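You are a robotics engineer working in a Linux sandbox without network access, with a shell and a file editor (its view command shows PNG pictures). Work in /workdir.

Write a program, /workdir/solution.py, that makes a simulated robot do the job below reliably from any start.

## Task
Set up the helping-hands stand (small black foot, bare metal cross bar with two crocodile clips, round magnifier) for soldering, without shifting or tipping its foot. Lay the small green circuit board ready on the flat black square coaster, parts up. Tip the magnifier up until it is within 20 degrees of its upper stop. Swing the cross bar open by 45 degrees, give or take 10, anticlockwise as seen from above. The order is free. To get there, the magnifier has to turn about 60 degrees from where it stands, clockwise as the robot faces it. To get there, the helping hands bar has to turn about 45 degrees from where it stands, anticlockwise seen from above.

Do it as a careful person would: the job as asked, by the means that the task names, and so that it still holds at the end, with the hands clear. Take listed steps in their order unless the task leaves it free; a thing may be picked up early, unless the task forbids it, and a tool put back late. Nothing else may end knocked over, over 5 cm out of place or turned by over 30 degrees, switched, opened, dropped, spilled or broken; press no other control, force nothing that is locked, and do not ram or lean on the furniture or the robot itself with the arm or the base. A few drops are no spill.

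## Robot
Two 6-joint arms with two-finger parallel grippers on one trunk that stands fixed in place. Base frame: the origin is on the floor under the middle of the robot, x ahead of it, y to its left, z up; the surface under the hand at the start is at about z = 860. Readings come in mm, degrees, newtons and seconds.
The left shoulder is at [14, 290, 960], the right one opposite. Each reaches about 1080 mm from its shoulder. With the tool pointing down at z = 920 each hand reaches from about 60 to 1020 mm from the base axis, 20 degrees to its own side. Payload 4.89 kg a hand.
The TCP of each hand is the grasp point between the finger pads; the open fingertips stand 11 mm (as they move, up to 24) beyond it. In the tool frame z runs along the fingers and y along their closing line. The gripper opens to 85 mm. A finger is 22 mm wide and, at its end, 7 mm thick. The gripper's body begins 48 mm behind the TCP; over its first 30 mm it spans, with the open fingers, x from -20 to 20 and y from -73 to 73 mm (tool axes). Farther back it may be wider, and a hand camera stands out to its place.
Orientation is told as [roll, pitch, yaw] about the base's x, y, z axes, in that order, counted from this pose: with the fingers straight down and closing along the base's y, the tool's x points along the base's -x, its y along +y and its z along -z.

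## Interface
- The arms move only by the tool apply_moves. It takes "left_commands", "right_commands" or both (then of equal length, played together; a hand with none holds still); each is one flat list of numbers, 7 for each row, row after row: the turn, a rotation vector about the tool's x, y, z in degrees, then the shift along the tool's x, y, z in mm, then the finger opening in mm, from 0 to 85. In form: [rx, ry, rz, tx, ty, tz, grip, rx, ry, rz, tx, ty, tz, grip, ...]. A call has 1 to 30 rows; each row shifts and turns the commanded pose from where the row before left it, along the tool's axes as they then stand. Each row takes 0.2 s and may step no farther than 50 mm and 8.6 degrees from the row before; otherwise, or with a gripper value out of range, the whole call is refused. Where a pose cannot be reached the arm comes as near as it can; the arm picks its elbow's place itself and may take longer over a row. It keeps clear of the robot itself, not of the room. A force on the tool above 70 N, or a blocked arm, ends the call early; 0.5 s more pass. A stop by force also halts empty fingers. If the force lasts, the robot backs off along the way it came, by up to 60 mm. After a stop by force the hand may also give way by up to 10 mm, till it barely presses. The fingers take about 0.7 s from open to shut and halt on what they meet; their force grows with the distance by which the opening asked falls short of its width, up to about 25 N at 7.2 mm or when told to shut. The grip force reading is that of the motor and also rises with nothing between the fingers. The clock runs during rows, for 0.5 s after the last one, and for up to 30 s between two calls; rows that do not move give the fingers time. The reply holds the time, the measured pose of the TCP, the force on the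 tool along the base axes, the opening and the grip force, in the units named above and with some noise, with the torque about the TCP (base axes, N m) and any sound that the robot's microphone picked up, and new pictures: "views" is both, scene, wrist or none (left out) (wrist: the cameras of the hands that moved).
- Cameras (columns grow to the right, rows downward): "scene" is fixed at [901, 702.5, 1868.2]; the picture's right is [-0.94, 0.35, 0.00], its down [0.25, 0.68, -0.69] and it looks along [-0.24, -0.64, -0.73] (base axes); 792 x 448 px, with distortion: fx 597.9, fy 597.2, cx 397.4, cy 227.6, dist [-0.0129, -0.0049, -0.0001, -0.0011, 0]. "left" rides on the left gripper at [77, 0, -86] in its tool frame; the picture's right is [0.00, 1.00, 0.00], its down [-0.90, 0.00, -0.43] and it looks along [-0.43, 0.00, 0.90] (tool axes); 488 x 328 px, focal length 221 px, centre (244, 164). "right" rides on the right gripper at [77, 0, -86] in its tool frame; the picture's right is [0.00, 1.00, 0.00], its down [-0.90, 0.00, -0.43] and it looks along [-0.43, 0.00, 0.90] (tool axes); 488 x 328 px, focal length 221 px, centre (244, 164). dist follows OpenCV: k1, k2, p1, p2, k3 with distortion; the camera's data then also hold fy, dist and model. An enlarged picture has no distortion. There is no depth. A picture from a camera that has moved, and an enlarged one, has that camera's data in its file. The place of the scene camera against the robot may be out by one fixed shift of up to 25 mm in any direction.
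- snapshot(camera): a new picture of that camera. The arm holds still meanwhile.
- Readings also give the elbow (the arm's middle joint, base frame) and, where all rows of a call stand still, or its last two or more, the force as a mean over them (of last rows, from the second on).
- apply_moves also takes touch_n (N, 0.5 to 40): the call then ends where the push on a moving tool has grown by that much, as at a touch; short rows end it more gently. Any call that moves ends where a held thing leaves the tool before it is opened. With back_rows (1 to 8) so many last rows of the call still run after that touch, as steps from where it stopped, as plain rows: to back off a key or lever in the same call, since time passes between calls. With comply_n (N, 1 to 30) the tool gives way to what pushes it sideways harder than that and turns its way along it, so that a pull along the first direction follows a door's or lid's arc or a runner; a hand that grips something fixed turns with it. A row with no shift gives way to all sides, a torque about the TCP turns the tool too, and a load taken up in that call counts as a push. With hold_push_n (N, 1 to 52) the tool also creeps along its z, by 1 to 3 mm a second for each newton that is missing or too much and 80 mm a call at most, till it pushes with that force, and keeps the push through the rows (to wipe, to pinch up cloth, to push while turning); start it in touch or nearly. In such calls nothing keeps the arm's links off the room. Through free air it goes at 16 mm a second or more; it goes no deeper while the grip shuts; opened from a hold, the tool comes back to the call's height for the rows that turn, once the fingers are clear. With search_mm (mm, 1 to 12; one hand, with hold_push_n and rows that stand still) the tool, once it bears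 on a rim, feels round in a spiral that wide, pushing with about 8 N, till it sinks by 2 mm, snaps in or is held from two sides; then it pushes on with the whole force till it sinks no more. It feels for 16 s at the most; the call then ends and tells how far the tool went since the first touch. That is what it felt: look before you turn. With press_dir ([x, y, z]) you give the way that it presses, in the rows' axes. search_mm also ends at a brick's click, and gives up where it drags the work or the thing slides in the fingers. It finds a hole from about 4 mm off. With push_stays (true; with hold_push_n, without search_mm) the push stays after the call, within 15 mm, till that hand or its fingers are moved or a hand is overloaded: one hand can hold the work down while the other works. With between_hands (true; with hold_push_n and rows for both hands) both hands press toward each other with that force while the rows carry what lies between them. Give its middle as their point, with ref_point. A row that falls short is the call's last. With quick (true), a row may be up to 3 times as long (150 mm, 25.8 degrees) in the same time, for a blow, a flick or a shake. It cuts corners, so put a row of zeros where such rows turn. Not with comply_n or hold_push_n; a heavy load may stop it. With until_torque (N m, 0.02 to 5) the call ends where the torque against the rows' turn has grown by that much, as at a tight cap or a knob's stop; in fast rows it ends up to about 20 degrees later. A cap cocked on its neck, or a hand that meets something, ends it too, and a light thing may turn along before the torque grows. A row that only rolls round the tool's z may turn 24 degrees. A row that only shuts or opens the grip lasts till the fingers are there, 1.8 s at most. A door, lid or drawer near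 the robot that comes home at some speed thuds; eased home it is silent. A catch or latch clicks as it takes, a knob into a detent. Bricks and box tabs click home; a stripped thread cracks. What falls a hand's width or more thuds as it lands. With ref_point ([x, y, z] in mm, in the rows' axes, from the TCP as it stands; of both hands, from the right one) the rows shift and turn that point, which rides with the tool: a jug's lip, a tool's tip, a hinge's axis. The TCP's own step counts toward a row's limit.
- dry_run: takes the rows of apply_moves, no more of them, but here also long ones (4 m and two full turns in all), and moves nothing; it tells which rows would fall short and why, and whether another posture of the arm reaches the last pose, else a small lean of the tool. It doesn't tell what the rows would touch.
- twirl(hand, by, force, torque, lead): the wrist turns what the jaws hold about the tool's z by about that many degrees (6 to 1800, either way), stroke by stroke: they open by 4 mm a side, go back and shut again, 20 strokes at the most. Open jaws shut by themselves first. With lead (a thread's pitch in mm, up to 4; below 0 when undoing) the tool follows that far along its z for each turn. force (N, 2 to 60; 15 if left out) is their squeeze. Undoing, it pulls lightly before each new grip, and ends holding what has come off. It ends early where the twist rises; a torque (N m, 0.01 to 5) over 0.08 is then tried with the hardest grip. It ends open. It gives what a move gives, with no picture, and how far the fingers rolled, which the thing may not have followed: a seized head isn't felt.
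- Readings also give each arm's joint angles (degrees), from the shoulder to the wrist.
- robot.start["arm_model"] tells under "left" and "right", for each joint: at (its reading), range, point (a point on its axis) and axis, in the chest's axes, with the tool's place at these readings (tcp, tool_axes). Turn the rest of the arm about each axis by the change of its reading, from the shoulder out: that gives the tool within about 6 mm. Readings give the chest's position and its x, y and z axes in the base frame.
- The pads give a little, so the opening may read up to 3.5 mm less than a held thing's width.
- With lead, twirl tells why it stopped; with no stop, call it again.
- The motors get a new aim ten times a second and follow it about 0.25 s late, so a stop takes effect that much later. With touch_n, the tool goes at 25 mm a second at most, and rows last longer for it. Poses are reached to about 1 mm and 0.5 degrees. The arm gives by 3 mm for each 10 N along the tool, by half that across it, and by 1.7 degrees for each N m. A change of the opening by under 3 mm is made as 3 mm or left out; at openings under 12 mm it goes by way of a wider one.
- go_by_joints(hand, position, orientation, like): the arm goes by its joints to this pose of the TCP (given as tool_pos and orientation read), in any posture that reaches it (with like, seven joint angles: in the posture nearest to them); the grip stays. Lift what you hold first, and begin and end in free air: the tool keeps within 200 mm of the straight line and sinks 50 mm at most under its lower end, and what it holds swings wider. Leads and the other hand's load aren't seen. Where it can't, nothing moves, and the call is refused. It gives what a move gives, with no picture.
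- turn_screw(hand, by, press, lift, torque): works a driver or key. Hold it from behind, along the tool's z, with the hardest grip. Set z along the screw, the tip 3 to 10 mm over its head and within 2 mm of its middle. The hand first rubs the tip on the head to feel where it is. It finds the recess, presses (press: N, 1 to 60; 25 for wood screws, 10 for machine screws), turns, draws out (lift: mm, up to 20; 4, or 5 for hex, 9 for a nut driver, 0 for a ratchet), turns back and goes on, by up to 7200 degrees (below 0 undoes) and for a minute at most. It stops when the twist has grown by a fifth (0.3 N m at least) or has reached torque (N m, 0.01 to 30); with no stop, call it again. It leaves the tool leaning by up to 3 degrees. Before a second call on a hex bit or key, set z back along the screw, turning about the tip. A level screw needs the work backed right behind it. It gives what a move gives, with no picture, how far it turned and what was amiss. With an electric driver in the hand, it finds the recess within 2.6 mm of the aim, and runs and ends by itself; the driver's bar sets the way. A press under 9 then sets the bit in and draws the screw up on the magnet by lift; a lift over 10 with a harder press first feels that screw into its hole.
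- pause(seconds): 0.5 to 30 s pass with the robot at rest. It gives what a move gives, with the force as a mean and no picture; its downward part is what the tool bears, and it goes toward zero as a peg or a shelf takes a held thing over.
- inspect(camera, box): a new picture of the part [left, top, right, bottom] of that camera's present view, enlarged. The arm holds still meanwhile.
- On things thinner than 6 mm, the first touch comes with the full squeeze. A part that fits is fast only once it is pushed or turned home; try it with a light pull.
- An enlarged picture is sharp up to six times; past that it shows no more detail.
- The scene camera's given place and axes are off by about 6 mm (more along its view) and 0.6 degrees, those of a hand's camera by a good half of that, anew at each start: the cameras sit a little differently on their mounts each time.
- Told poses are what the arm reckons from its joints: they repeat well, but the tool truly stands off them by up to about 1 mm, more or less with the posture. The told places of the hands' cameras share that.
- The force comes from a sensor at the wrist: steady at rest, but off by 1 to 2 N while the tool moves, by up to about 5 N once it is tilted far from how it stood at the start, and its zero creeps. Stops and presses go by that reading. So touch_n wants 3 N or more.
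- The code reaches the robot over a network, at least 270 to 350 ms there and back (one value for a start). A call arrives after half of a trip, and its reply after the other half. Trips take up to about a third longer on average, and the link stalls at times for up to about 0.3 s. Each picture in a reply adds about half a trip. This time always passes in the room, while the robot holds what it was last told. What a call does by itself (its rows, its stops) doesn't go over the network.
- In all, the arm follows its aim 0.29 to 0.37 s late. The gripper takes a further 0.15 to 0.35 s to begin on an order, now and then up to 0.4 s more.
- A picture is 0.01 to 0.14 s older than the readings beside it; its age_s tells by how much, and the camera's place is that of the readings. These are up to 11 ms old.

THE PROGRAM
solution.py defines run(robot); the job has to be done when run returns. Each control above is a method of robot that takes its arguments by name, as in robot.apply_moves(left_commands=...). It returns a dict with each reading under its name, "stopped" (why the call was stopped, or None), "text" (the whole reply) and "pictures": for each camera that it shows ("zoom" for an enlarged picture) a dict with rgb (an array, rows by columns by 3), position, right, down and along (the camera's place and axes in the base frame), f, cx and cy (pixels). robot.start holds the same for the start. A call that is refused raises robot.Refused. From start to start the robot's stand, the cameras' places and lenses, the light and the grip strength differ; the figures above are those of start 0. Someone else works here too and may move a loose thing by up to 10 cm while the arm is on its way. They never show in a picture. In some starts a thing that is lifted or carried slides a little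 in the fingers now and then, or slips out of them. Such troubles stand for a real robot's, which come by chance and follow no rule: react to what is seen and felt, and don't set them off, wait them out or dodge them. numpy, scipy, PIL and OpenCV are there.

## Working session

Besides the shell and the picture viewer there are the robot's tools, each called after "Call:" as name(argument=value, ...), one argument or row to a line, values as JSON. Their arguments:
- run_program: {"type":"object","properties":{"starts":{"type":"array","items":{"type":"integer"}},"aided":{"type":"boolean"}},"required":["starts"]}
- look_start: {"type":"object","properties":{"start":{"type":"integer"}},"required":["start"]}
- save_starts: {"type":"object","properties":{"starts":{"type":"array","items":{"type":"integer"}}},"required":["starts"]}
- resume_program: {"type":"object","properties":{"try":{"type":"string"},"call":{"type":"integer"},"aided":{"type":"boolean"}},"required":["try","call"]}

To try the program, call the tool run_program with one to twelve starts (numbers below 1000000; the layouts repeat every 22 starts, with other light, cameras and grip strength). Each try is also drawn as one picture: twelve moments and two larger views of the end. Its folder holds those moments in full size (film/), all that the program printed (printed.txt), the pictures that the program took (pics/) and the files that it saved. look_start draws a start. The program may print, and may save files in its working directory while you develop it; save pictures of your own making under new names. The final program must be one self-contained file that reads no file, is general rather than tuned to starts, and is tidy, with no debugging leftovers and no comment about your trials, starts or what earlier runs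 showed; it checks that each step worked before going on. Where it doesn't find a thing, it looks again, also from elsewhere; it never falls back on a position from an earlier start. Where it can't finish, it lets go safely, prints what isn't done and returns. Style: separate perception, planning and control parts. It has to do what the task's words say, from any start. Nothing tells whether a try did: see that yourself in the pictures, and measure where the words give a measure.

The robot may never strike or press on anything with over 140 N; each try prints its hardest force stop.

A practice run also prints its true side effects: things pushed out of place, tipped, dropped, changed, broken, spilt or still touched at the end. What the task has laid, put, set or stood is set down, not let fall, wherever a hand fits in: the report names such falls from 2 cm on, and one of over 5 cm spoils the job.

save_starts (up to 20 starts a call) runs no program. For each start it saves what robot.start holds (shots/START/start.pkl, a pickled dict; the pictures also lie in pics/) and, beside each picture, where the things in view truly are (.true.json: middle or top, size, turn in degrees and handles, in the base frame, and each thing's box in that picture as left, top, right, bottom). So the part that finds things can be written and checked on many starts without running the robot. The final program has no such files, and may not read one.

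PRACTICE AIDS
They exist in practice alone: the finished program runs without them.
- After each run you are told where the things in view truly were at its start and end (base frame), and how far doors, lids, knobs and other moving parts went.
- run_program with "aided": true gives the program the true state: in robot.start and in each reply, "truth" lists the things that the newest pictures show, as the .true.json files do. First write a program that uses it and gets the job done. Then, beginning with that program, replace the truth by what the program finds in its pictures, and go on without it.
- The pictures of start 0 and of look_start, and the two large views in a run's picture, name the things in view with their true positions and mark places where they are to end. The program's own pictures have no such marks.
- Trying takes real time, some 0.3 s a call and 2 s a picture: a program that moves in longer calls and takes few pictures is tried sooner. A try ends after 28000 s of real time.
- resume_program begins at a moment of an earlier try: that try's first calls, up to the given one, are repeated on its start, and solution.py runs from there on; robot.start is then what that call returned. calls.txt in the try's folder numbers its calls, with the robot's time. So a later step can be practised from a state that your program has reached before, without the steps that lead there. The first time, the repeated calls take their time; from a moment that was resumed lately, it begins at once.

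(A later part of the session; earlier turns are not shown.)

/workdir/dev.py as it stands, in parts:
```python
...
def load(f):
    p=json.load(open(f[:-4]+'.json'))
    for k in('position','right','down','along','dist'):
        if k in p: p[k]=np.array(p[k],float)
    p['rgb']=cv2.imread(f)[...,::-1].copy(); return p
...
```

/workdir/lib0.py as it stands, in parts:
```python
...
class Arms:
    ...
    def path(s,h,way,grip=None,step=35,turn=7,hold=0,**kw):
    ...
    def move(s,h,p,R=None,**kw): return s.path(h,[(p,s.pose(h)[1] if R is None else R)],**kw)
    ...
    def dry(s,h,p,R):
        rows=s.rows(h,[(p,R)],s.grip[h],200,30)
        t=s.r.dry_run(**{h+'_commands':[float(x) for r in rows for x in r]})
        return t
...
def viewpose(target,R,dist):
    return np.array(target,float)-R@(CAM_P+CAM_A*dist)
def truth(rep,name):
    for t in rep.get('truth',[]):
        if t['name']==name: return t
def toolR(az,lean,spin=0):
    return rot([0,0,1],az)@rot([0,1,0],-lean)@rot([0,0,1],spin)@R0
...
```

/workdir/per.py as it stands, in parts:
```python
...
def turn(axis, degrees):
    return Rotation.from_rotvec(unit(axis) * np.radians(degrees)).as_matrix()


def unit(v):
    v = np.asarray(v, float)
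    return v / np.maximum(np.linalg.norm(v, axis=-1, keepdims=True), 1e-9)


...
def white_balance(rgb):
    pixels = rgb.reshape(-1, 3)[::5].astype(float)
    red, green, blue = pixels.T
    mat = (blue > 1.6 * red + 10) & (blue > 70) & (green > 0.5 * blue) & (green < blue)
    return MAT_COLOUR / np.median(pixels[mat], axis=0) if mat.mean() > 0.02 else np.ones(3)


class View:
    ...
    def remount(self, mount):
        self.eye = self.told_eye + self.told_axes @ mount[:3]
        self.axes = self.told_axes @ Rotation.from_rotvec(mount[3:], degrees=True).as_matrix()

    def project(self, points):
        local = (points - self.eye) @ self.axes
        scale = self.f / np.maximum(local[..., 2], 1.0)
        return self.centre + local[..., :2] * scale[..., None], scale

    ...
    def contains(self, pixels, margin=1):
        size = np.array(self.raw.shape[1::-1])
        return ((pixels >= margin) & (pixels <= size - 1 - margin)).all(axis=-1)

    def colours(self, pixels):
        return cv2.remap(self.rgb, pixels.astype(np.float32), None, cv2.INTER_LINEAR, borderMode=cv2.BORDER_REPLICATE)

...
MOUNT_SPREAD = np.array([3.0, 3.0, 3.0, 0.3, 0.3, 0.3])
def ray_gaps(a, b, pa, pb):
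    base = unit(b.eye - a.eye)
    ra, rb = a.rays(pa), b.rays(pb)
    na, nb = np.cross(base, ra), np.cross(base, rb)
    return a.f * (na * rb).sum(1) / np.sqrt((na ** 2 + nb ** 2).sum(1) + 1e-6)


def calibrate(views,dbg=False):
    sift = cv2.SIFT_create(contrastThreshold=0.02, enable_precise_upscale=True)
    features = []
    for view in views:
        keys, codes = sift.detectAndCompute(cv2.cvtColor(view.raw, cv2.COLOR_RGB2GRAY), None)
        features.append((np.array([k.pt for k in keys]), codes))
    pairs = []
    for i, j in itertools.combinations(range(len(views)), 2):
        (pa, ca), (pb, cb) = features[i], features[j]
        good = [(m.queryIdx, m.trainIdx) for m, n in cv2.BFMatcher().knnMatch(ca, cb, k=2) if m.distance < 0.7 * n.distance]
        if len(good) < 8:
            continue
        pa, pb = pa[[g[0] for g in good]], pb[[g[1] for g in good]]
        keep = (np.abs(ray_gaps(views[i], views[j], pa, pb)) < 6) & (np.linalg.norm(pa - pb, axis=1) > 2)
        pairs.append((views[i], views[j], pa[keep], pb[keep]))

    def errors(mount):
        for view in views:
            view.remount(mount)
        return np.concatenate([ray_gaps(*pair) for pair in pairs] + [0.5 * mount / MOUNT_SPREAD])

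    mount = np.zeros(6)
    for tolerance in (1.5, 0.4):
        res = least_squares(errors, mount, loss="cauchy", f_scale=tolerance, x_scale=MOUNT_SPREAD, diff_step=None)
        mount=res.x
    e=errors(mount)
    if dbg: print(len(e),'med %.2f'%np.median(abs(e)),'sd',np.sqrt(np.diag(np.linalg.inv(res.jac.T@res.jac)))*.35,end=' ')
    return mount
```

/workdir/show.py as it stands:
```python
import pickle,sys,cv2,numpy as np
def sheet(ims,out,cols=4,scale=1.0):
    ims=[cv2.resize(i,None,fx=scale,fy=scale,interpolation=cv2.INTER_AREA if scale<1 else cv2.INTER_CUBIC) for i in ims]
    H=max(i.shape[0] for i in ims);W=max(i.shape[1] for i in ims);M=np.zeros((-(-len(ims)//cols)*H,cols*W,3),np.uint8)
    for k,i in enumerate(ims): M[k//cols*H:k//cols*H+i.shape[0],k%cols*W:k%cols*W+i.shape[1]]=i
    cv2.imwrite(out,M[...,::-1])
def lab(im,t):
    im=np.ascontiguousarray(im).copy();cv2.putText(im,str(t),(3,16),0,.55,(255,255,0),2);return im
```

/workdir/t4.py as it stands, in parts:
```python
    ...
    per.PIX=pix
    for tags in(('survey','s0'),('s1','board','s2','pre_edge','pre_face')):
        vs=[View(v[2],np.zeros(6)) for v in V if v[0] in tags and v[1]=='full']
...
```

```bash
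cd /workdir; sed -i 's/^PIX=0.0/PIX=0.5/' per.py; cat >> per.py <<'E'

def blueness(rgb):
    return (rgb[..., 2] - rgb[..., 0]) / 105.0

def greenness(rgb):
    return (rgb[..., 1] - np.maximum(rgb[..., 0], rgb[..., 2])) / 45.0

def placed(frame, points):
    return points @ frame[1].T + frame[0]


class Slab:
    def __init__(self, length, width, bottom, top, corner, bevel, figure):
        self.half = np.array([length, width]) / 2
        self.bottom, self.top, self.corner, self.bevel, self.figure = bottom, top, corner, bevel, figure

    def outline(self, frame, eye):
        along = np.linspace(-1, 1, 16)[:, None]
        local_eye = (eye - frame[0]) @ frame[1]
        points, tangents, outward = [], [], []
        for i, sign in itertools.product((0, 1), (1, -1)):
            out, tangent = sign * np.eye(3)[i], np.eye(3)[1 - i]
            faces_eye = local_eye @ out > self.half[i]
            height = self.bottom + self.bevel if faces_eye else self.top - self.bevel
            points.append(out * (self.half[i] - self.bevel) + Z * height + along * tangent * (self.half[1 - i] - self.corner))
            tangents.append(np.tile(tangent, (len(along), 1)))
            outward.append(np.tile(out, (len(along), 1)))
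        return np.vstack(points), np.vstack(tangents), np.vstack(outward)

    def response(self, strip, offsets, blur):
        return strip(offsets + self.bevel - blur, self.figure) - strip(offsets + self.bevel + blur, self.figure)


class Ring:
    def __init__(self, radius, tube):
        self.radius, self.tube = radius, tube

    def outline(self, frame, eye):
        angle = np.radians(np.arange(-160, 161, 5))[:, None]
        outward = np.cos(angle) * X + np.sin(angle) * Y
        return self.radius * outward, np.cross(Z, outward), outward

    def response(self, strip, offsets, blur):
        sides = [np.linalg.norm(strip(offsets + s - blur) - strip(offsets + s + blur), axis=-1) for s in (-self.tube, self.tube)]
        return np.sqrt(sides[0] * sides[1]) / 150.0


def find_edges(view, shape, frame, reach, steps=41):
    local, tangents, outward = shape.outline(frame, view.eye)
    points = placed(frame, local)
    pixels, scale = view.project(points)
    along = unit(view.project(points + tangents @ frame[1].T * 0.1)[0] - pixels)
    normals = along[:, ::-1] * [1, -1]
    normals *= np.where(((view.project(points + outward @ frame[1].T * 0.1)[0] - pixels) * normals).sum(1) < 0, -1, 1)[:, None]

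    def strip(offsets, channel=None):
        spots = pixels[:, None] + normals[:, None] * (offsets * scale[:, None])[..., None]
        rgb = np.mean([view.colours(spots + (along * scale[:, None] * s)[:, None]) for s in (-0.6, 0, 0.6)], axis=0)
        return rgb if channel is None else channel(rgb)

    offsets = np.linspace(-reach, reach, steps)[None]
    response = shape.response(strip, offsets, np.maximum(1.0 / scale, 0.3)[:, None])
    peak = np.clip(response.argmax(1), 1, steps - 2)
    left, top, right = (response[np.arange(len(peak)), peak + k] for k in (-1, 0, 1))
    shift = offsets[0, peak] + (2 * reach / (steps - 1)) * 0.5 * (left - right) / np.minimum(left - 2 * top + right, -1e-6)
    inside = view.contains(pixels, 3) & (scale < view.f / 30)
    found = inside & (top > 0.12) & (top >= left) & (top >= right)
    noise = np.hypot(0.2, 0.3 / scale)
    return dict(local=local[found], normals=normals[found], pixels=(pixels + normals * (shift * scale)[:, None])[found], noise=noise[found], seen=int(inside.sum()))


def edge_errors(view, frame, edges):
    pixels, scale = view.project(placed(frame, edges["local"]))
    return ((pixels - edges["pixels"]) * edges["normals"]).sum(1) / scale / edges["noise"]


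def fit(parts, guess, spread, views, reaches=(4, 2, 1.2, 1.2)):
    state = np.array(guess, float)
    for reach in reaches:
        matches = [(view, k, find_edges(view, shape, frame, reach)) for view in views for k, (shape, frame) in enumerate(parts(state))]

        def errors(s):
            frames = [frame for _, frame in parts(s)]
            return np.concatenate([edge_errors(view, frames[k], edges) for view, k, edges in matches] + [(s - guess) / spread])

        state = least_squares(errors, state, loss="cauchy", f_scale=max(1.0, reach - 0.5)).x
    frames = [frame for _, frame in parts(state)]
    hits, seen = np.zeros(len(frames)), np.zeros(len(frames))
    for view, k, edges in matches:
        hits[k] += (np.abs(edge_errors(view, frames[k], edges)) < 2).sum()
        seen[k] += edges["seen"]
    return state, hits / np.maximum(seen, 40)
E
cat > t5.py <<'E'
import pickle,time,sys
import per
from per import *
from show import *
np.set_printoptions(precision=2,suppress=True,linewidth=200)
M=dict(fl=45,fw=47,ft=9,fb=1.5,fu=0,fv=2.3,pv=27.3,pw=104,cu=.5,cv=58.8,cw=132.3,naz=27.3,nel=-21.1,r=26,tube=2.1)
def parts_of(M):
    foot=Slab(M['fl'],M['fw'],0,M['ft'],4,M['fb'],lambda c:-blueness(c));ring=Ring(M['r'],M['tube'])
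    piv=np.array([0,M['pv'],M['pw']]);cen=np.array([M['cu'],M['cv'],M['cw']])
    n=turn(Z,M['naz'])@turn(Y,-M['nel'])@X;e1=unit((cen-piv)-n*((cen-piv)@n));RA=np.c_[e1,np.cross(n,e1),n]
    def parts(s):
        o=s[:3];F=turn(Z,s[3]);B=turn(Z,s[3]+s[4]);Q=turn(X,s[5])
        return [(foot,(o+F@[M['fu'],M['fv'],0],F)),(ring,(o+B@(piv+Q@(cen-piv)),B@Q@RA))]
    return parts
def views_of(V,tags,mount,kinds=('full','foot','ring','board')):
    out=[]
    for v in V:
        if v[1]=='full': g=white_balance(v[2]['rgb'])
        if v[0] in tags and v[1] in kinds: w=View(v[2],mount,g);w.kind=v[1];w.truth=v[3];out.append(w)
    return out
def draw(view,parts,s,reach=1.5):
    im=np.clip(view.raw*view.gains,0,255).astype(np.uint8)
    for shape,frame in parts(s):
        e=find_edges(view,shape,frame,reach);loc=shape.outline(frame,view.eye)[0]
        for p in view.project(placed(frame,loc))[0]:
            if abs(p).max()<2000: cv2.circle(im,tuple(np.round(p*16).astype(int)),24,(255,0,0),-1,16,4)
        for p in e['pixels']: cv2.circle(im,tuple(np.round(p*16).astype(int)),16,(0,255,0),-1,16,4)
    return im
if __name__=='__main__':
  parts=parts_of(M);ims=[]
  for s in range(6):
    V=pickle.load(open(f'runs/013_start{s}/views.pkl','rb'))
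    mount=calibrate(views_of(V,('survey','s0'),np.zeros(6),('full',)))
    for tag in('s0','s1','s2'):
        vs=views_of(V,(tag,),mount,('foot','ring'));T=vs[-1].truth;b=T['helping hands bar'];g=np.array([*b['pivot'][:2],860,T['helping hands stand']['yaw']+90,b['now'],T['magnifier']['now']])
        t=time.time();x,sup=fit(parts,g,np.array([10,10,10,20,20,20]),vs);print(s,tag,x,x-g,sup,'%.1f'%(time.time()-t))
        if s==1 and tag!='s1': ims+=[draw(v,parts,x) for v in vs]
  sheet(ims,'v/a.png',4,.8)
E
python3 t5.py
```

```text
0 s0 [841.28 -88.4  862.21  -8.15   0.83  -1.22] [-0.72  0.6   2.21 -0.15  0.83 -1.22] [0.34 0.34] 0.1
0 s1 [841.05 -88.94 860.95  -8.21   2.64  51.92] [-0.95  0.06  0.95 -0.21 -0.16  0.52] [0.42 0.54] 0.1
0 s2 [838.56 -87.52 861.01  -4.86  42.47  59.45] [-0.44 -0.52  1.01  0.14 -0.23  0.85] [0.47 0.39] 0.1
1 s0 [841.02 -38.18 860.23  -8.16   0.91   0.78] [-0.98  0.82  0.23 -0.16  0.91  0.78] [0.28 0.46] 0.2
1 s1 [839.34 -38.97 861.16  -8.4    0.58  60.92] [-2.66  0.03  1.16 -0.4   0.78  1.22] [0.42 0.43] 0.1
1 s2 [839.72 -37.98 860.7   -7.73  46.82  62.59] [-2.28  1.02  0.7   0.27  1.52  2.79] [0.34 0.51] 0.1
2 s0 [790.64 -89.84 860.2   -7.68  -0.73   0.77] [-1.36 -0.84  0.2   0.32 -0.73  0.77] [0.33 0.31] 0.1
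2 s1 [790.44 -91.58 859.72  -8.76   0.59  60.51] [-1.56 -2.58 -0.28 -0.76  0.59 -0.59] [0.34 0.49] 0.1
2 s2 [792.64 -92.67 860.15  -2.41  42.04  62.08] [-0.36 -1.67  0.15  0.59  1.84  1.88] [0.36 0.49] 0.1
3 s0 [841.57  11.89 859.84  -8.13   0.02   0.61] [-0.43  0.89 -0.16 -0.13  0.02  0.61] [0.38 0.39] 0.1
3 s1 [840.96  11.05 859.75  -8.86   1.55  61.09] [-1.04  0.05 -0.25  0.14  1.05  0.39] [0.42 0.38] 0.1
3 s2 [841.58  10.95 859.66  -6.46  45.46  62.88] [-0.42  0.95 -0.34  0.54  0.96  2.38] [0.28 0.57] 0.1
4 s0 [839.71 -91.15 859.86  -8.05   0.48   0.21] [-2.29 -2.15 -0.14 -0.05  0.48  0.21] [0.31 0.39] 0.1
4 s1 [839.23 -90.56 860.1   -7.4    3.46  52.68] [-2.77 -1.56  0.1   0.6   0.36  1.98] [0.39 0.5 ] 0.1
4 s2 [836.84 -89.09 860.25  -5.6   44.19  59.38] [-3.16 -2.09  0.25  0.4   0.79  2.18] [0.41 0.46] 0.1
5 s0 [841.45 -36.85 860.55  -7.93   0.18   0.36] [-0.55  2.15  0.55  0.07  0.18  0.36] [0.35 0.43] 0.1
5 s1 [841.   -38.28 860.21  -8.72   2.12  59.91] [-1.    0.72  0.21 -0.72  1.72 -0.09] [0.39 0.46] 0.1
5 s2 [843.04 -40.14 859.81  -5.47  44.14  60.58] [ 1.04 -0.14 -0.19  0.53  1.54  0.38] [0.33 0.43] 0.1
```

View /workdir/v/a.png

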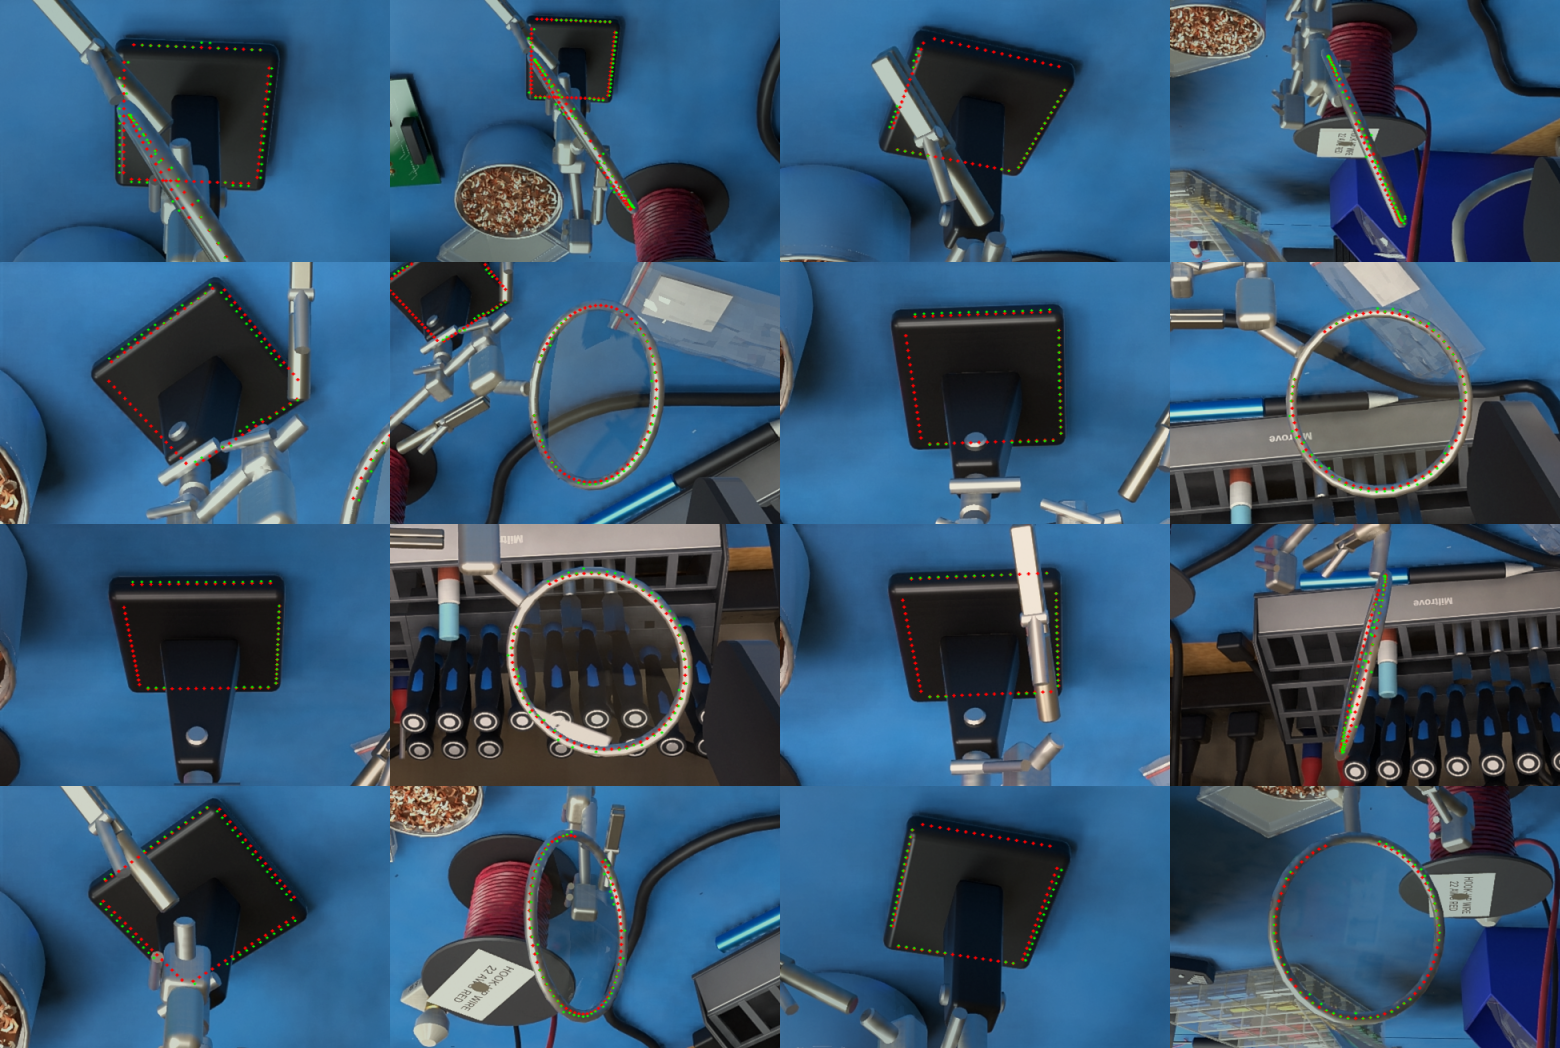

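```bash
cd /workdir; cat > t6.py <<'E'
from t5 import *
M.update(fl=48,fw=50,fv=1)
parts=parts_of(M);rows=[]
for s in (1,2,3,5):
    V=pickle.load(open(f'runs/013_start{s}/views.pkl','rb'))
    mount=calibrate(views_of(V,('survey','s0','s1','s2'),np.zeros(6),('full',)))
    for tag in('s0','s1','s2'):
        vs=views_of(V,(tag,),mount,('foot','ring'));T=vs[-1].truth;b=T['helping hands bar'];g=np.array([*b['pivot'][:2],860,T['helping hands stand']['yaw']+90,b['now'],T['magnifier']['now']])
        x,sup=fit(parts,g,np.array([10,10,10,20,20,20]),vs);ring,frame=parts(x)[1]
        for v in vs:
            if v.kind!='ring': continue
            loc,tan,out=ring.outline(frame,v.eye);P=placed(frame,loc);px,sc=v.project(P);T3=tan@frame[1].T
            n3=unit(np.cross(P-v.eye,T3));ax=abs(n3@frame[1][:,2]);n=unit(v.project(P+n3*.1)[0]-px)
            off=np.arange(-5,5.01,.1);im=v.colours(px[:,None]+n[:,None]*(off*sc[:,None])[...,None]);G=np.linalg.norm(im[:,4:]-im[:,:-4],axis=-1);o=off[2:-2]
            bl=blueness(im)
            ok=(bl[:,:8].min(1)>.7)&(bl[:,-8:].min(1)>.4)|(bl[:,:8].min(1)>.4)&(bl[:,-8:].min(1)>.7)
            for i in np.where(ok&v.contains(px,30))[0]:
                k=np.where(G[i]>.35*G[i].max())[0];a=k[0]+np.argmax(G[i,k[0]:k[0]+7]);c=k[-1]-np.argmax(G[i,k[-1]:max(k[-1]-7,0):-1]);rows.append((ax[i],(o[c]-o[a])/2))
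rows=np.array(rows)
for lo in np.arange(0,90,10):
    k=(np.degrees(np.arcsin(rows[:,0]))//10*10==lo);print(lo,k.sum(),np.percentile(rows[k,1],[25,50,75]))
v=views_of(V,('pre_face',),mount,('ring',))[0];w=views_of(V,('s0',),mount,('ring','foot'))
sheet([v.raw,w[1].raw,w[7].raw,w[8].raw],'v/a.png',2,1.5)
E
python3 t6.py
```

```text
0 84 [1.   1.55 1.75]
10 75 [1.4 1.6 1.7]
20 122 [0.86 1.55 1.65]
30 65 [1.2 1.3 1.7]
40 66 [0.66 1.25 1.44]
50 60 [1.25 1.95 2.4 ]
60 82 [1.16 1.5  1.65]
70 9 [1.35 2.1  2.75]
80 104 [0.8  1.87 2.35]
```

View /workdir/v/a.png

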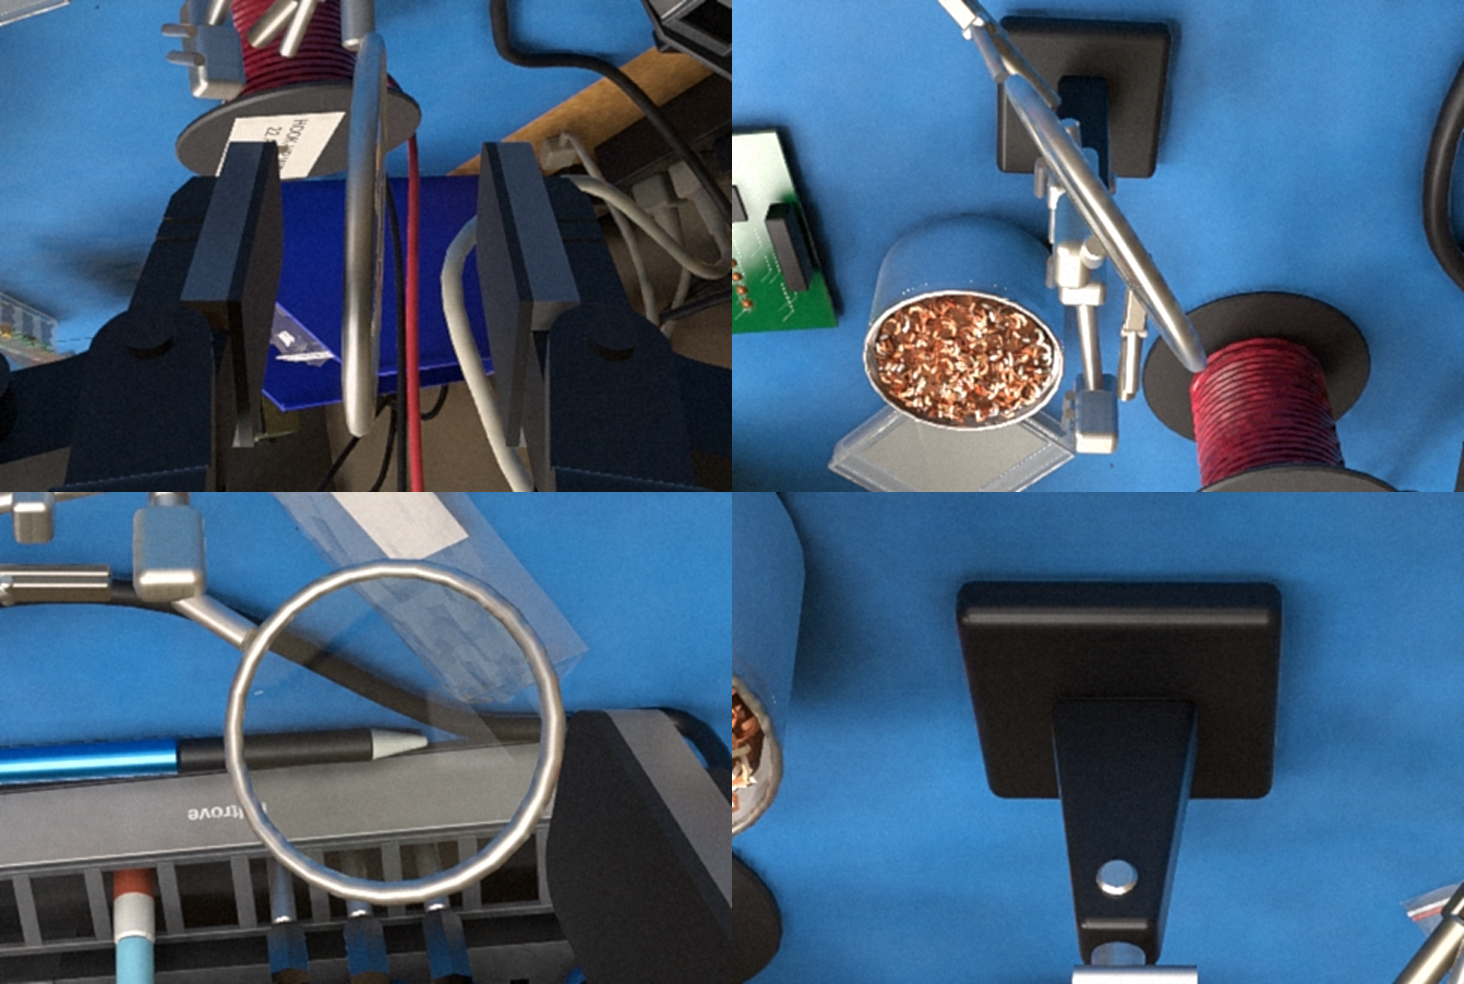

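```bash
cd /workdir; python3 - <<'E'
s=open('per.py').read()
s=s.replace("noise=noise[found], seen","noise=noise[found], found=found, seen")
s=s.replace('''def calibrate(views,dbg=False):
''','''def match_pairs(views):
''').replace('''
    def errors(mount):
        for view''','''    return pairs

def calibrate(views,dbg=False):
    pairs=match_pairs(views)
    def errors(mount):
        for view''')
open('per.py','w').write(s)
E
cat > t7.py <<'E'
from t5 import *
from scipy.sparse import lil_matrix
M.update(fl=48,fw=50,fv=1,tube=1.6,fb=2)
keys=['fl','fw','ft','fb','fu','fv','pv','pw','cu','cv','cw','naz','nel','r']
D=[];x=[M[k] for k in keys];sp=[2]*14
for s in range(6):
    V=pickle.load(open(f'runs/013_start{s}/views.pkl','rb'))
    full=views_of(V,('survey','s0','s1','s2','board','pre_edge'),np.zeros(6),('full',));pairs=match_pairs(full);mount=calibrate(full)
    d=dict(full=full,pairs=pairs,i=len(x),st=[]);x+=list(mount);sp+=list(MOUNT_SPREAD)
    for tag in('s0','s1','s2'):
        vs=views_of(V,(tag,),mount,('foot','ring'));T=vs[-1].truth;b=T['helping hands bar'];g=np.array([*b['pivot'][:2],860,T['helping hands stand']['yaw']+90,b['now'],T['magnifier']['now']])
        y,_=fit(parts_of(M),g,np.array([10,10,10,20,20,20]),vs);d['st'].append((len(x),vs,g));x+=list(y)
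    D.append(d)
x=np.array(x,float)
for it,reach in enumerate((2.5,1.5,1.2,1.2)):
    P=parts_of({**M,**dict(zip(keys,x))});mt={}
    for d in D:
        for i,vs,g in d['st']:
            for v in vs: v.remount(x[d['i']:d['i']+6])
            mt[i]=[(v,k,find_edges(v,sh,fr,reach)) for v in vs for k,(sh,fr) in enumerate(P(x[i:i+6])) if v.kind==('foot','ring')[k] and (k==0 or abs(unit(fr[0]-v.eye)@fr[1][:,2])>.2)]
    fb0=x[3]
    def err(x,sizes=None):
        MM={**M,**dict(zip(keys,x))};P=parts_of(MM);out=[]
        for d in D:
            mount=x[d['i']:d['i']+6]
            for v in d['full']: v.remount(mount)
            e=np.concatenate([ray_gaps(*p) for p in d['pairs']])/.45;out.append(e)
            if sizes is not None: sizes.append((len(e),list(range(d['i'],d['i']+6))))
            for i,vs,g in d['st']:
                for v in vs: v.remount(mount)
                pp=P(x[i:i+6]);es=[]
                for v,k,e in mt[i]:
                    e['local']=pp[k][0].outline(pp[k][1],v.eye)[0][e['found']];es.append(edge_errors(v,pp[k][1],e)+(k==0)*(MM['fb']-fb0)/e['noise'])
                es+= [(x[i:i+6]-g)/np.array([.5,.5,.5,.4,.15,.15])/3]*30
                out.append(np.concatenate(es))
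                if sizes is not None: sizes.append((len(out[-1]),list(range(14))+list(range(d['i'],d['i']+6))+list(range(i,i+6))))
        return np.concatenate(out)
    sz=[];n=len(err(x,sz));S=np.zeros((n,len(x)),bool);r=0
    for k,c in sz: S[r:r+k,c]=1;r+=k
    res=least_squares(err,x,loss='cauchy',f_scale=1.5,jac_sparsity=S,max_nfev=25,x_scale='jac',tr_options=dict(atol=1e-10,btol=1e-10,maxiter=500));x=res.x
    print(it,res.cost,{k:round(float(v),2) for k,v in zip(keys,x)})
for d in D:
    print(x[d['i']:d['i']+6])
    for i,vs,g in d['st']: print('   ',x[i:i+6]-g)
pickle.dump({**M,**dict(zip(keys,x))},open('M.pkl','wb'))
E
time python3 t7.py
```

```text
0 17925.729240763856 {'fl': 46.46, 'fw': 49.5, 'ft': 7.54, 'fb': 0.48, 'fu': 0.31, 'fv': 1.33, 'pv': 26.77, 'pw': 102.99, 'cu': 0.01, 'cv': 58.97, 'cw': 132.55, 'naz': 29.24, 'nel': -20.65, 'r': 26.37}
1 15930.816244574107 {'fl': 46.37, 'fw': 49.51, 'ft': 7.02, 'fb': -0.04, 'fu': 0.31, 'fv': 1.38, 'pv': 26.89, 'pw': 102.75, 'cu': 0.0, 'cv': 59.02, 'cw': 132.42, 'naz': 29.22, 'nel': -20.61, 'r': 26.38}
2 15447.603345641015 {'fl': 46.33, 'fw': 49.52, 'ft': 6.82, 'fb': -0.23, 'fu': 0.32, 'fv': 1.4, 'pv': 26.91, 'pw': 102.65, 'cu': 0.01, 'cv': 59.02, 'cw': 132.35, 'naz': 29.22, 'nel': -20.63, 'r': 26.38}
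3 15440.065093230876 {'fl': 46.3, 'fw': 49.5, 'ft': 6.65, 'fb': -0.38, 'fu': 0.32, 'fv': 1.42, 'pv': 26.93, 'pw': 102.55, 'cu': 0.02, 'cv': 59.04, 'cw': 132.26, 'naz': 29.22, 'nel': -20.63, 'r': 26.39}
[-3.35 -1.31 -0.81 -0.09 -0.14 -0.25]
    [ 0.76  0.98 -0.23 -0.14 -0.07 -0.04]
    [ 0.58  1.17 -0.29 -0.16 -0.04 -0.07]
    [ 0.88  1.38 -0.03  0.43  0.05  0.01]
[ 1.83 -0.85  5.31  0.03 -0.23  0.34]
    [-0.39  1.29 -0.27 -0.09  0.01 -0.  ]
    [-0.55  1.26 -0.27 -0.2   0.03 -0.08]
    [-0.81  1.37 -0.26 -0.24 -0.04  0.03]
[-1.39  0.9   8.17  0.34  0.1  -0.47]
    [ 0.21 -1.12 -0.3  -0.14 -0.09  0.01]
    [ 0.15 -0.72 -0.35 -0.09  0.   -0.02]
    [-0.5  -1.19  0.01  0.13 -0.    0.1 ]
[ 0.76 -2.17  4.31  0.14 -0.05 -0.2 ]
    [ 0.92  1.23 -0.51 -0.19 -0.    0.02]
    [ 0.57  1.67 -0.7   0.14  0.09 -0.06]
    [ 0.54  1.27 -0.57 -0.42 -0.06  0.  ]
[-1.05  3.58  2.68  0.31  0.01  0.04]
    [-1.11 -1.72 -0.88 -0.11 -0.11 -0.15]
    [-1.36 -1.23 -0.62  0.44  0.03  0.02]
    [-1.73 -1.76 -0.48  0.2  -0.    0.21]
[ 0.46  2.88  0.64  0.05 -0.18 -0.01]
    [ 0.81  2.05 -0.01 -0.04  0.    0.02]
    [ 0.48  2.38 -0.17 -0.15  0.09  0.  ]
    [ 0.82  1.51 -0.33  0.25  0.05 -0.09]
real	3m29.837s
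user	3m55.173s
sys	0m1.589s
```

```bash
cd /workdir; cat > t8.py <<'E'
from t5 import *
M.update(fl=46.4,fw=49.5,ft=7,fb=0,fu=.3,fv=1.4,pv=26.9,pw=102.8,cu=0,cv=59,cw=132.4,naz=29.2,nel=-20.6,r=26.4,tube=1.6)
parts=parts_of(M)
ref={0:[.76,.98,-.23],1:[-.39,1.29,-.27],2:[.21,-1.12,-.3],3:[.92,1.23,-.51],4:[-1.11,-1.72,-.88],5:[.81,2.05,0]}
def joint(vs,full,pairs,x,mount,w):
    for reach in(1.5,1.2):
        mt=[(v,k,find_edges(v,sh,fr,reach)) for v in vs for k,(sh,fr) in enumerate(parts(x)) if k==0 or abs(unit(fr[0]-v.eye)@fr[1][:,2])>.2]
        def err(y):
            for v in vs+full: v.remount(y[6:])
            pp=parts(y[:6]);e=np.concatenate([edge_errors(v,pp[k][1],e) for v,k,e in mt]);r=np.concatenate([ray_gaps(*p) for p in pairs])/.35
            rob=lambda e:np.sign(e)*np.sqrt(np.log1p(e**2))
            return np.r_[w*rob(e/1.2),rob(r/1.2),y[6:]/MOUNT_SPREAD]
        y=least_squares(err,np.r_[x,mount]).x;err(y);x,mount=y[:6],y[6:]
    return x,mount
if __name__=='__main__':
  out={}
  for s in range(6):
    V=pickle.load(open(f'runs/013_start{s}/views.pkl','rb'))
    full=views_of(V,('survey','s0'),np.zeros(6),('full',));pairs=match_pairs(full);mount=calibrate(full)
    vs=views_of(V,('s0',),mount,('foot','ring'));T=vs[-1].truth;b=T['helping hands bar'];g=np.array([*b['pivot'][:2],860,T['helping hands stand']['yaw']+90,b['now'],T['magnifier']['now']])
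    x,sup=fit(parts,g,np.array([10,10,10,20,20,20]),vs);r=np.r_[ref[s],0,0,0];out.setdefault(0,[]).append(x-g-r);print(sup)
    for w in(.2,.5,1):
        for v in vs: v.remount(mount)
        y,m=joint(vs,full,pairs,x,mount,w);out.setdefault(w,[]).append(y-g-r)
  for w,o in out.items(): print(w);print(np.array(o))
E
time python3 t8.py
```

```text
[0.54 0.75]
[0.45 0.72]
[0.55 0.76]
[0.49 0.72]
[0.44 0.79]
[0.56 0.72]
0
[[-0.22 -0.29  0.79 -0.1  -0.02  0.18]
 [-0.8  -0.74  0.64 -0.12 -0.02  0.4 ]
 [-0.42 -0.16 -0.05 -0.03 -0.11 -0.16]
 [-0.42 -0.52 -0.34 -0.28  0.3   0.69]
 [-0.57 -0.66  0.07 -0.02 -0.16  0.24]
 [-0.38 -0.35  0.21 -0.19  0.17  0.02]]
0.2
[[-0.18 -0.22  0.5  -0.11 -0.31 -0.05]
 [-0.69 -0.67  0.69 -0.16 -0.14  0.2 ]
 [-0.42 -0.25 -0.1  -0.05 -0.5  -0.32]
 [-0.2  -0.31 -0.12 -0.27  0.09  0.3 ]
 [-0.46 -0.52 -0.16 -0.02 -0.5  -0.09]
 [-0.33 -0.34  0.07 -0.18  0.08 -0.  ]]
0.5
[[-0.14  0.12 -0.12 -0.04 -0.41 -0.17]
 [-0.33 -0.32  0.15 -0.13 -0.04  0.18]
 [-0.37 -0.24 -0.23 -0.05 -0.45 -0.31]
 [ 0.03 -0.08 -0.13 -0.21  0.08  0.1 ]
 [-0.13 -0.12 -0.09 -0.   -0.48 -0.41]
 [-0.2  -0.23 -0.33 -0.15  0.11  0.09]]
1
[[-0.02  0.31 -0.19 -0.09 -0.37 -0.24]
 [-0.08 -0.1  -0.05 -0.11  0.06  0.21]
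 [-0.29 -0.19 -0.26 -0.04 -0.4  -0.36]
 [ 0.1  -0.02 -0.04 -0.33  0.22  0.23]
 [-0.03  0.29 -0.17 -0.02 -0.61 -0.64]
 [-0.04 -0.11 -0.57 -0.1   0.16  0.14]]
real	0m31.229s
user	0m35.415s
sys	0m0.741s
```

```bash
cd /workdir; cat > solution.py <<'E'
import sys; sys.path.insert(0,'/workdir')
from lib0 import *
def run(robot):
    A=Arms(robot);O=np.array([842,-89,860.])
    for a in((-95,15),(-85,32)):
        R=toolR(*a);r=A.dry('left',viewpose(O+[0,15,85],R,240),R);print({k:v for k,v in r.items()})
    R=toolR(-95,15);p=viewpose(O+[0,15,85],R,240)
    A.move('left',p,R);print(A.last['text'][:420],[k for k in A.last])
E
cat > t9.py <<'E'
from t8 import *
mounts={0:[-3.35,-1.31,-.81,-.09,-.14,-.25],1:[1.83,-.85,5.31,.03,-.23,.34],2:[-1.39,.9,8.17,.34,.1,-.47],3:[.76,-2.17,4.31,.14,-.05,-.2],4:[-1.05,3.58,2.68,.31,.01,.04],5:[.46,2.88,.64,.05,-.18,-.01]}
if __name__=='__main__':
 for s in range(6):
  V=pickle.load(open(f'runs/013_start{s}/views.pkl','rb'))
  for name,tags,L,W,fig,z in(('green circuit board',('s0','s1','board','near'),80,55,greenness,864),('circuit board coaster',('s0','s1'),92,92,lambda c:-blueness(c),861.5)):
    vs=views_of(V,tags,np.array(mounts[s]),('full','board'));T=[v.truth[name] for v in vs if v.truth[name]][0];g=np.array([*T['centre'][:2],z,T['yaw']]);best=[]
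    for dl in(-1,-.5,0,.5):
      for th in(.8,1.5):
        sl=Slab(L+dl,W+dl,-th,th,8,0,fig);x,sup=fit(lambda s:[(sl,(s[:3],turn(Z,s[3])))],g,np.array([10,10,10,10]),vs);best.append((round(sup[0],2),dl,th,x-g-np.r_[ref[s],0]))
    print(s,name[:7],max(best,key=lambda b:b[0]))
E
python3 t9.py
```

```text
0 green c (np.float64(0.84), -1, 0.8, array([ 0.17,  0.34,  0.18, -0.06]))
0 circuit (np.float64(1.0), -1, 0.8, array([-0.25,  0.02, -0.35, -0.05]))
1 green c (np.float64(0.89), -0.5, 0.8, array([ 0.22,  0.06, -0.27, -0.03]))
1 circuit (np.float64(1.0), -1, 0.8, array([ 0.47,  0.01, -0.05, -0.13]))
2 green c (np.float64(0.92), -0.5, 0.8, array([ 0.14,  0.01, -0.25, -0.02]))
2 circuit (np.float64(0.99), -1, 1.5, array([ 0.35,  0.18, -0.21, -0.06]))
3 green c (np.float64(0.84), 0, 0.8, array([ 0.41, -0.28, -1.05, -0.13]))
3 circuit (np.float64(0.98), 0, 0.8, array([ 0.09,  0.06, -0.77, -0.28]))
4 green c (np.float64(0.9), -0.5, 0.8, array([ 0.05,  0.13,  0.04, -0.02]))
4 circuit (np.float64(1.0), -0.5, 0.8, array([ 0.64,  0.14, -0.36, -0.07]))
5 green c (np.float64(0.87), -0.5, 0.8, array([ 0.24, -0.12, -0.62, -0.01]))
5 circuit (np.float64(0.97), -1, 1.5, array([-0.42,  0.18, -0.61, -0.09]))
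```

Call:
run_program(
  starts=[0],
  aided=true,
)

```text
start 0: the program ran to its end; ended at 4 s after 3 calls; force stops 0; side effects: none; picture: runs/014_start0/film.png
truly, at the start (base frame, mm): green circuit board middle [725.0, -130.0, 867.0], turned -90.0 degrees; circuit board coaster middle [872.0, 53.0, 861.0], turned -57.0 degrees; magnifier middle [850.0, -32.0, 992.0], turned to -0.0 degrees (shut -40.0, open 70.0); helping hands bar middle [842.0, -81.0, 942.0], turned to 0.0 degrees (shut -90.0, open 90.0); laptop lid middle [678.0, -373.0, 985.0], turned to 101.8 degrees (shut 0.0, open 135.0); ctrl key middle [525.0, -244.0, 871.0], slid to -0.0 (shut 0.0, open 1.0); shift key middle [544.0, -254.0, 871.0], slid to -0.0 (shut 0.0, open 1.0); fn key middle [524.0, -266.0, 871.0], slid to -0.0 (shut 0.0, open 1.0); caps key middle [564.0, -249.0, 871.0], slid to -0.0 (shut 0.0, open 1.0); rig wire middle [588.0, -52.0, 916.0]; tab key middle [583.0, -247.0, 871.0], slid to -0.0 (shut 0.0, open 1.0); menu key middle [524.0, -285.0, 871.0], slid to -0.0 (shut 0.0, open 1.0); z key middle [544.0, -285.0, 871.0], slid to -0.0 (shut 0.0, open 1.0); a key middle [563.0, -276.0, 871.0], slid to -0.0 (shut 0.0, open 1.0); q key middle [583.0, -271.0, 871.0], slid to -0.0 (shut 0.0, open 1.0); tick key middle [603.0, -242.0, 871.0], slid to -0.0 (shut 0.0, open 1.0)
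truly, at the end (base frame, mm): green circuit board middle [725.0, -130.0, 867.0], turned -90.0 degrees; circuit board coaster middle [872.0, 53.0, 861.0], turned -57.0 degrees; magnifier middle [850.0, -32.0, 992.0], turned to -0.0 degrees (shut -40.0, open 70.0); helping hands bar middle [842.0, -81.0, 942.0], turned to 0.0 degrees (shut -90.0, open 90.0); crocodile clip jaw middle [854.0, -94.0, 953.0], turned to -0.0 degrees (shut 0.0, open 25.0); crocodile clip jaw middle [821.0, -31.0, 919.0], turned to -0.0 degrees (shut 0.0, open 25.0); crocodile clip middle [827.0, -36.0, 919.0], turned to -0.0 degrees (shut -50.0, open 50.0); crocodile clip middle [853.0, -100.0, 948.0], turned to -0.0 degrees (shut -50.0, open 50.0); rig wire middle [731.0, 66.0, 901.0]; helping hands stand middle [842.0, -88.0, 893.0], turned -98.0 degrees; encoder wire middle [737.0, 80.0, 887.0]; gear motor middle [750.0, 78.0, 872.0], turned -115.0 degrees; fume extractor switch middle [795.0, 199.0, 949.0], turned to -12.0 degrees (shut -12.0, open 12.0); rig wire middle [652.0, -51.0, 908.0]; rig wire middle [647.0, -47.0, 909.0]; empty bag middle [964.0, 2.0, 872.0], turned -152.0 degrees
truly, parts that move: magnifier turns from -40 (shut) to 70 (open) degrees: -0 at the start, -0 to -0 on the way, -0 at the end; helping hands bar turns from -90 (shut) to 90 (open) degrees: 0 at the start, 0 to 0 on the way, 0 at the end; laptop lid turns from 0 (shut) to 135 (open) degrees: 101.8 at the start, 101.8 to 101.8 on the way, 101.8 at the end; ctrl key slides from 0 (shut) to 1 (open) mm: -0 at the start, -0 to -0 on the way, -0 at the end; shift key slides from 0 (shut) to 1 (open) mm: -0 at the start, -0 to -0 on the way, -0 at the end; fn key slides from 0 (shut) to 1 (open) mm: -0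 at the start, -0 to -0 on the way, -0 at the end; caps key slides from 0 (shut) to 1 (open) mm: -0 at the start, -0 to -0 on the way, -0 at the end; tab key slides from 0 (shut) to 1 (open) mm: -0 at the start, -0 to -0 on the way, -0 at the end
0.0, 'shut_open': [0.0, 1.0]}, {'name': 'caps key', 'centre': [564.0, -249.0, 871.0], 'handles': [[564.0, -249.0, 873.0]], 'moves': 'slides', 'axis': [0.0, 0.0, -1.0], 'now': -0.0, 'shut_open': [0.0, 1.0]}, {'name': 'rig wire', 'centre': [588.0, -52.0, 916.0], 'corners': [[589.0, -7.0, 918.0], [580.0, -8.0, 905.0], [572.0, -90.0, 885.0], [585.0, -85.0, 913.0]], 'top_z': 927.0}, {'name': 'tab key', 'centre': [583.0, -247.0, 871.0], 'handles': [[583.0, -247.0, 873.0]], 'moves': 'slides', 'axis': [0.0, 0.0, -1.0], 'now': -0.0, 'shut_open': [0.0, 1.0]}, {'name': 'menu key', 'centre': [524.0, -285.0, 871.0], 'handles': [[524.0, -285.0, 873.0]], 'moves': 'slides', 'axis': [0.0, 0.0, -1.0], 'now': -0.0, 'shut_open': [0.0, 1.0]}, {'name': 'z key', 'centre': [544.0, -285.0, 871.0], 'handles': [[544.0, -285.0, 873.0]], 'moves': 'slides', 'axis': [0.0, 0.0, -1.0], 'now': -0.0, 'shut_open': [0.0, 1.0]}, {'name': 'a key', 'centre': [563.0, -276.0, 871.0], 'handles': [[563.0, -276.0, 873.0]], 'moves': 'slides', 'axis': [0.0, 0.0, -1.0], 'now': -0.0, 'shut_open': [0.0, 1.0]}, {'name': 'q key', 'centre': [583.0, -271.0, 871.0], 'handles': [[583.0, -271.0, 873.0]], 'moves': 'slides', 'axis': [0.0, 0.0, -1.0], 'now': -0.0, 'shut_open': [0.0, 1.0]}, {'name': 'tick key', 'centre': [603.0, -242.0, 871.0], 'handles': [[603.0, -242.0, 873.0]], 'moves': 'slides', 'axis': [0.0, 0.0, -1.0], 'now': -0.0, 'shut_open': [0.0, 1.0]}], 'pictures': {}}
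left t 4.3 at [ 827.5   -7.1 1072.4] [-0.5, -14.5, -90.2] err [-19.7   8.    7.9] F [0.0, 0.1, 0.4] T [0.0, -0.01, -0.01] w 85.1 0.0
clock: 4.3
left_tool_pos: [827.5, -7.1, 1072.4]
left_orientation: [-0.5, -14.5, -90.2]
left_ft_force: [0.0, 0.1, 0.4]
left_wrist_torque: [0.0, -0.01, -0.01]
left_gripper_width: 85.1
left_grip_force: 0.0
left_joint angles: [16.4, 64.4, 0.0, 2.1, 70.1, 76.0, -73.4]
left_elbow: [426.1, 305.1, 1144.0]
left hand out of reach, approached as far as the arm can: row 14 (row 14: joint 3 at its end (1 is at the shoulder); shor ['stopped', 'text', 'clock', 'left_tool_pos', 'left_orientation', 'left_ft_force', 'left_wrist_torque', 'left_gripper_width', 'left_grip_force', 'left_joint angles', 'left_elbow', 'left hand out of reach, approached as far as the arm can', 'right_tool_pos', 'right_orientation', 'right_ft_force', 'right_wrist_torque', 'right_gripper_width', 'right_grip_force', 'right_joint angles', 'right_elbow', "left joints allow a turn about the tool's z of", 'chest position', 'chest axes', 'truth', 'pictures']
```

```bash
cd /workdir; cut -c1-700 runs/014_start0/printed.txt | head -2 | sed "s/'truth'.*//"; grep -o "left hand out of reach.\{0,300\}" runs/014_start0/printed.txt | head -1; python3 - <<'E'
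import pickle
st=pickle.load(open('/workdir/shots/0/start.pkl','rb'));print([k for k in st]);print(st["left joints allow a turn about the tool's z of"] if "left joints allow a turn about the tool's z of" in st else None, st['arm_model']['left']['range'])
E
```

```text
{'stopped': None, 'text': 'left hand would fall short: row 4 (row 4: joint 3 at its end (1 is at the shoulder); short by 20.0 mm and 4.0 degrees; no clear posture reaches the last pose from here; it does with the tool turned by [-3.0, -29.0, 8.0] degrees about the base axes)', 'left hand would fall short': 'row 4 (row 4: joint 3 at its end (1 is at the shoulder); short by 20.0 mm and 4.0 degrees; no clear posture reaches the last pose from here; it does with the tool turned by [-3.0, -29.0, 8.0] degrees about the base axes)', 
{'stopped': None, 'text': 'every row is in reach', 'every row is in reach': '', 
left hand out of reach, approached as far as the arm can: row 14 (row 14: joint 3 at its end (1 is at the shoulder); shor ['stopped', 'text', 'clock', 'left_tool_pos', 'left_orientation', 'left_ft_force', 'left_wrist_torque', 'left_gripper_width', 'left_grip_force', 'left_joint angles', 'left_elbow', 'left hand out of re
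['stopped', 'text', 'clock', 'left_tool_pos', 'left_orientation', 'left_ft_force', 'left_wrist_torque', 'left_gripper_width', 'left_grip_force', 'left_joint angles', 'left_elbow', 'right_tool_pos', 'right_orientation', 'right_ft_force', 'right_wrist_torque', 'right_gripper_width', 'right_grip_force', 'right_joint angles', 'right_elbow', 'chest position', 'chest axes', 'pictures', 'arm_model']
None [[-170.0, 170.0], [-95.0, 112.0], [0.0, 0.0], [2.0, 164.0], [-66.0, 273.0], [-170.0, 170.0], [-175.0, 175.0]]
```

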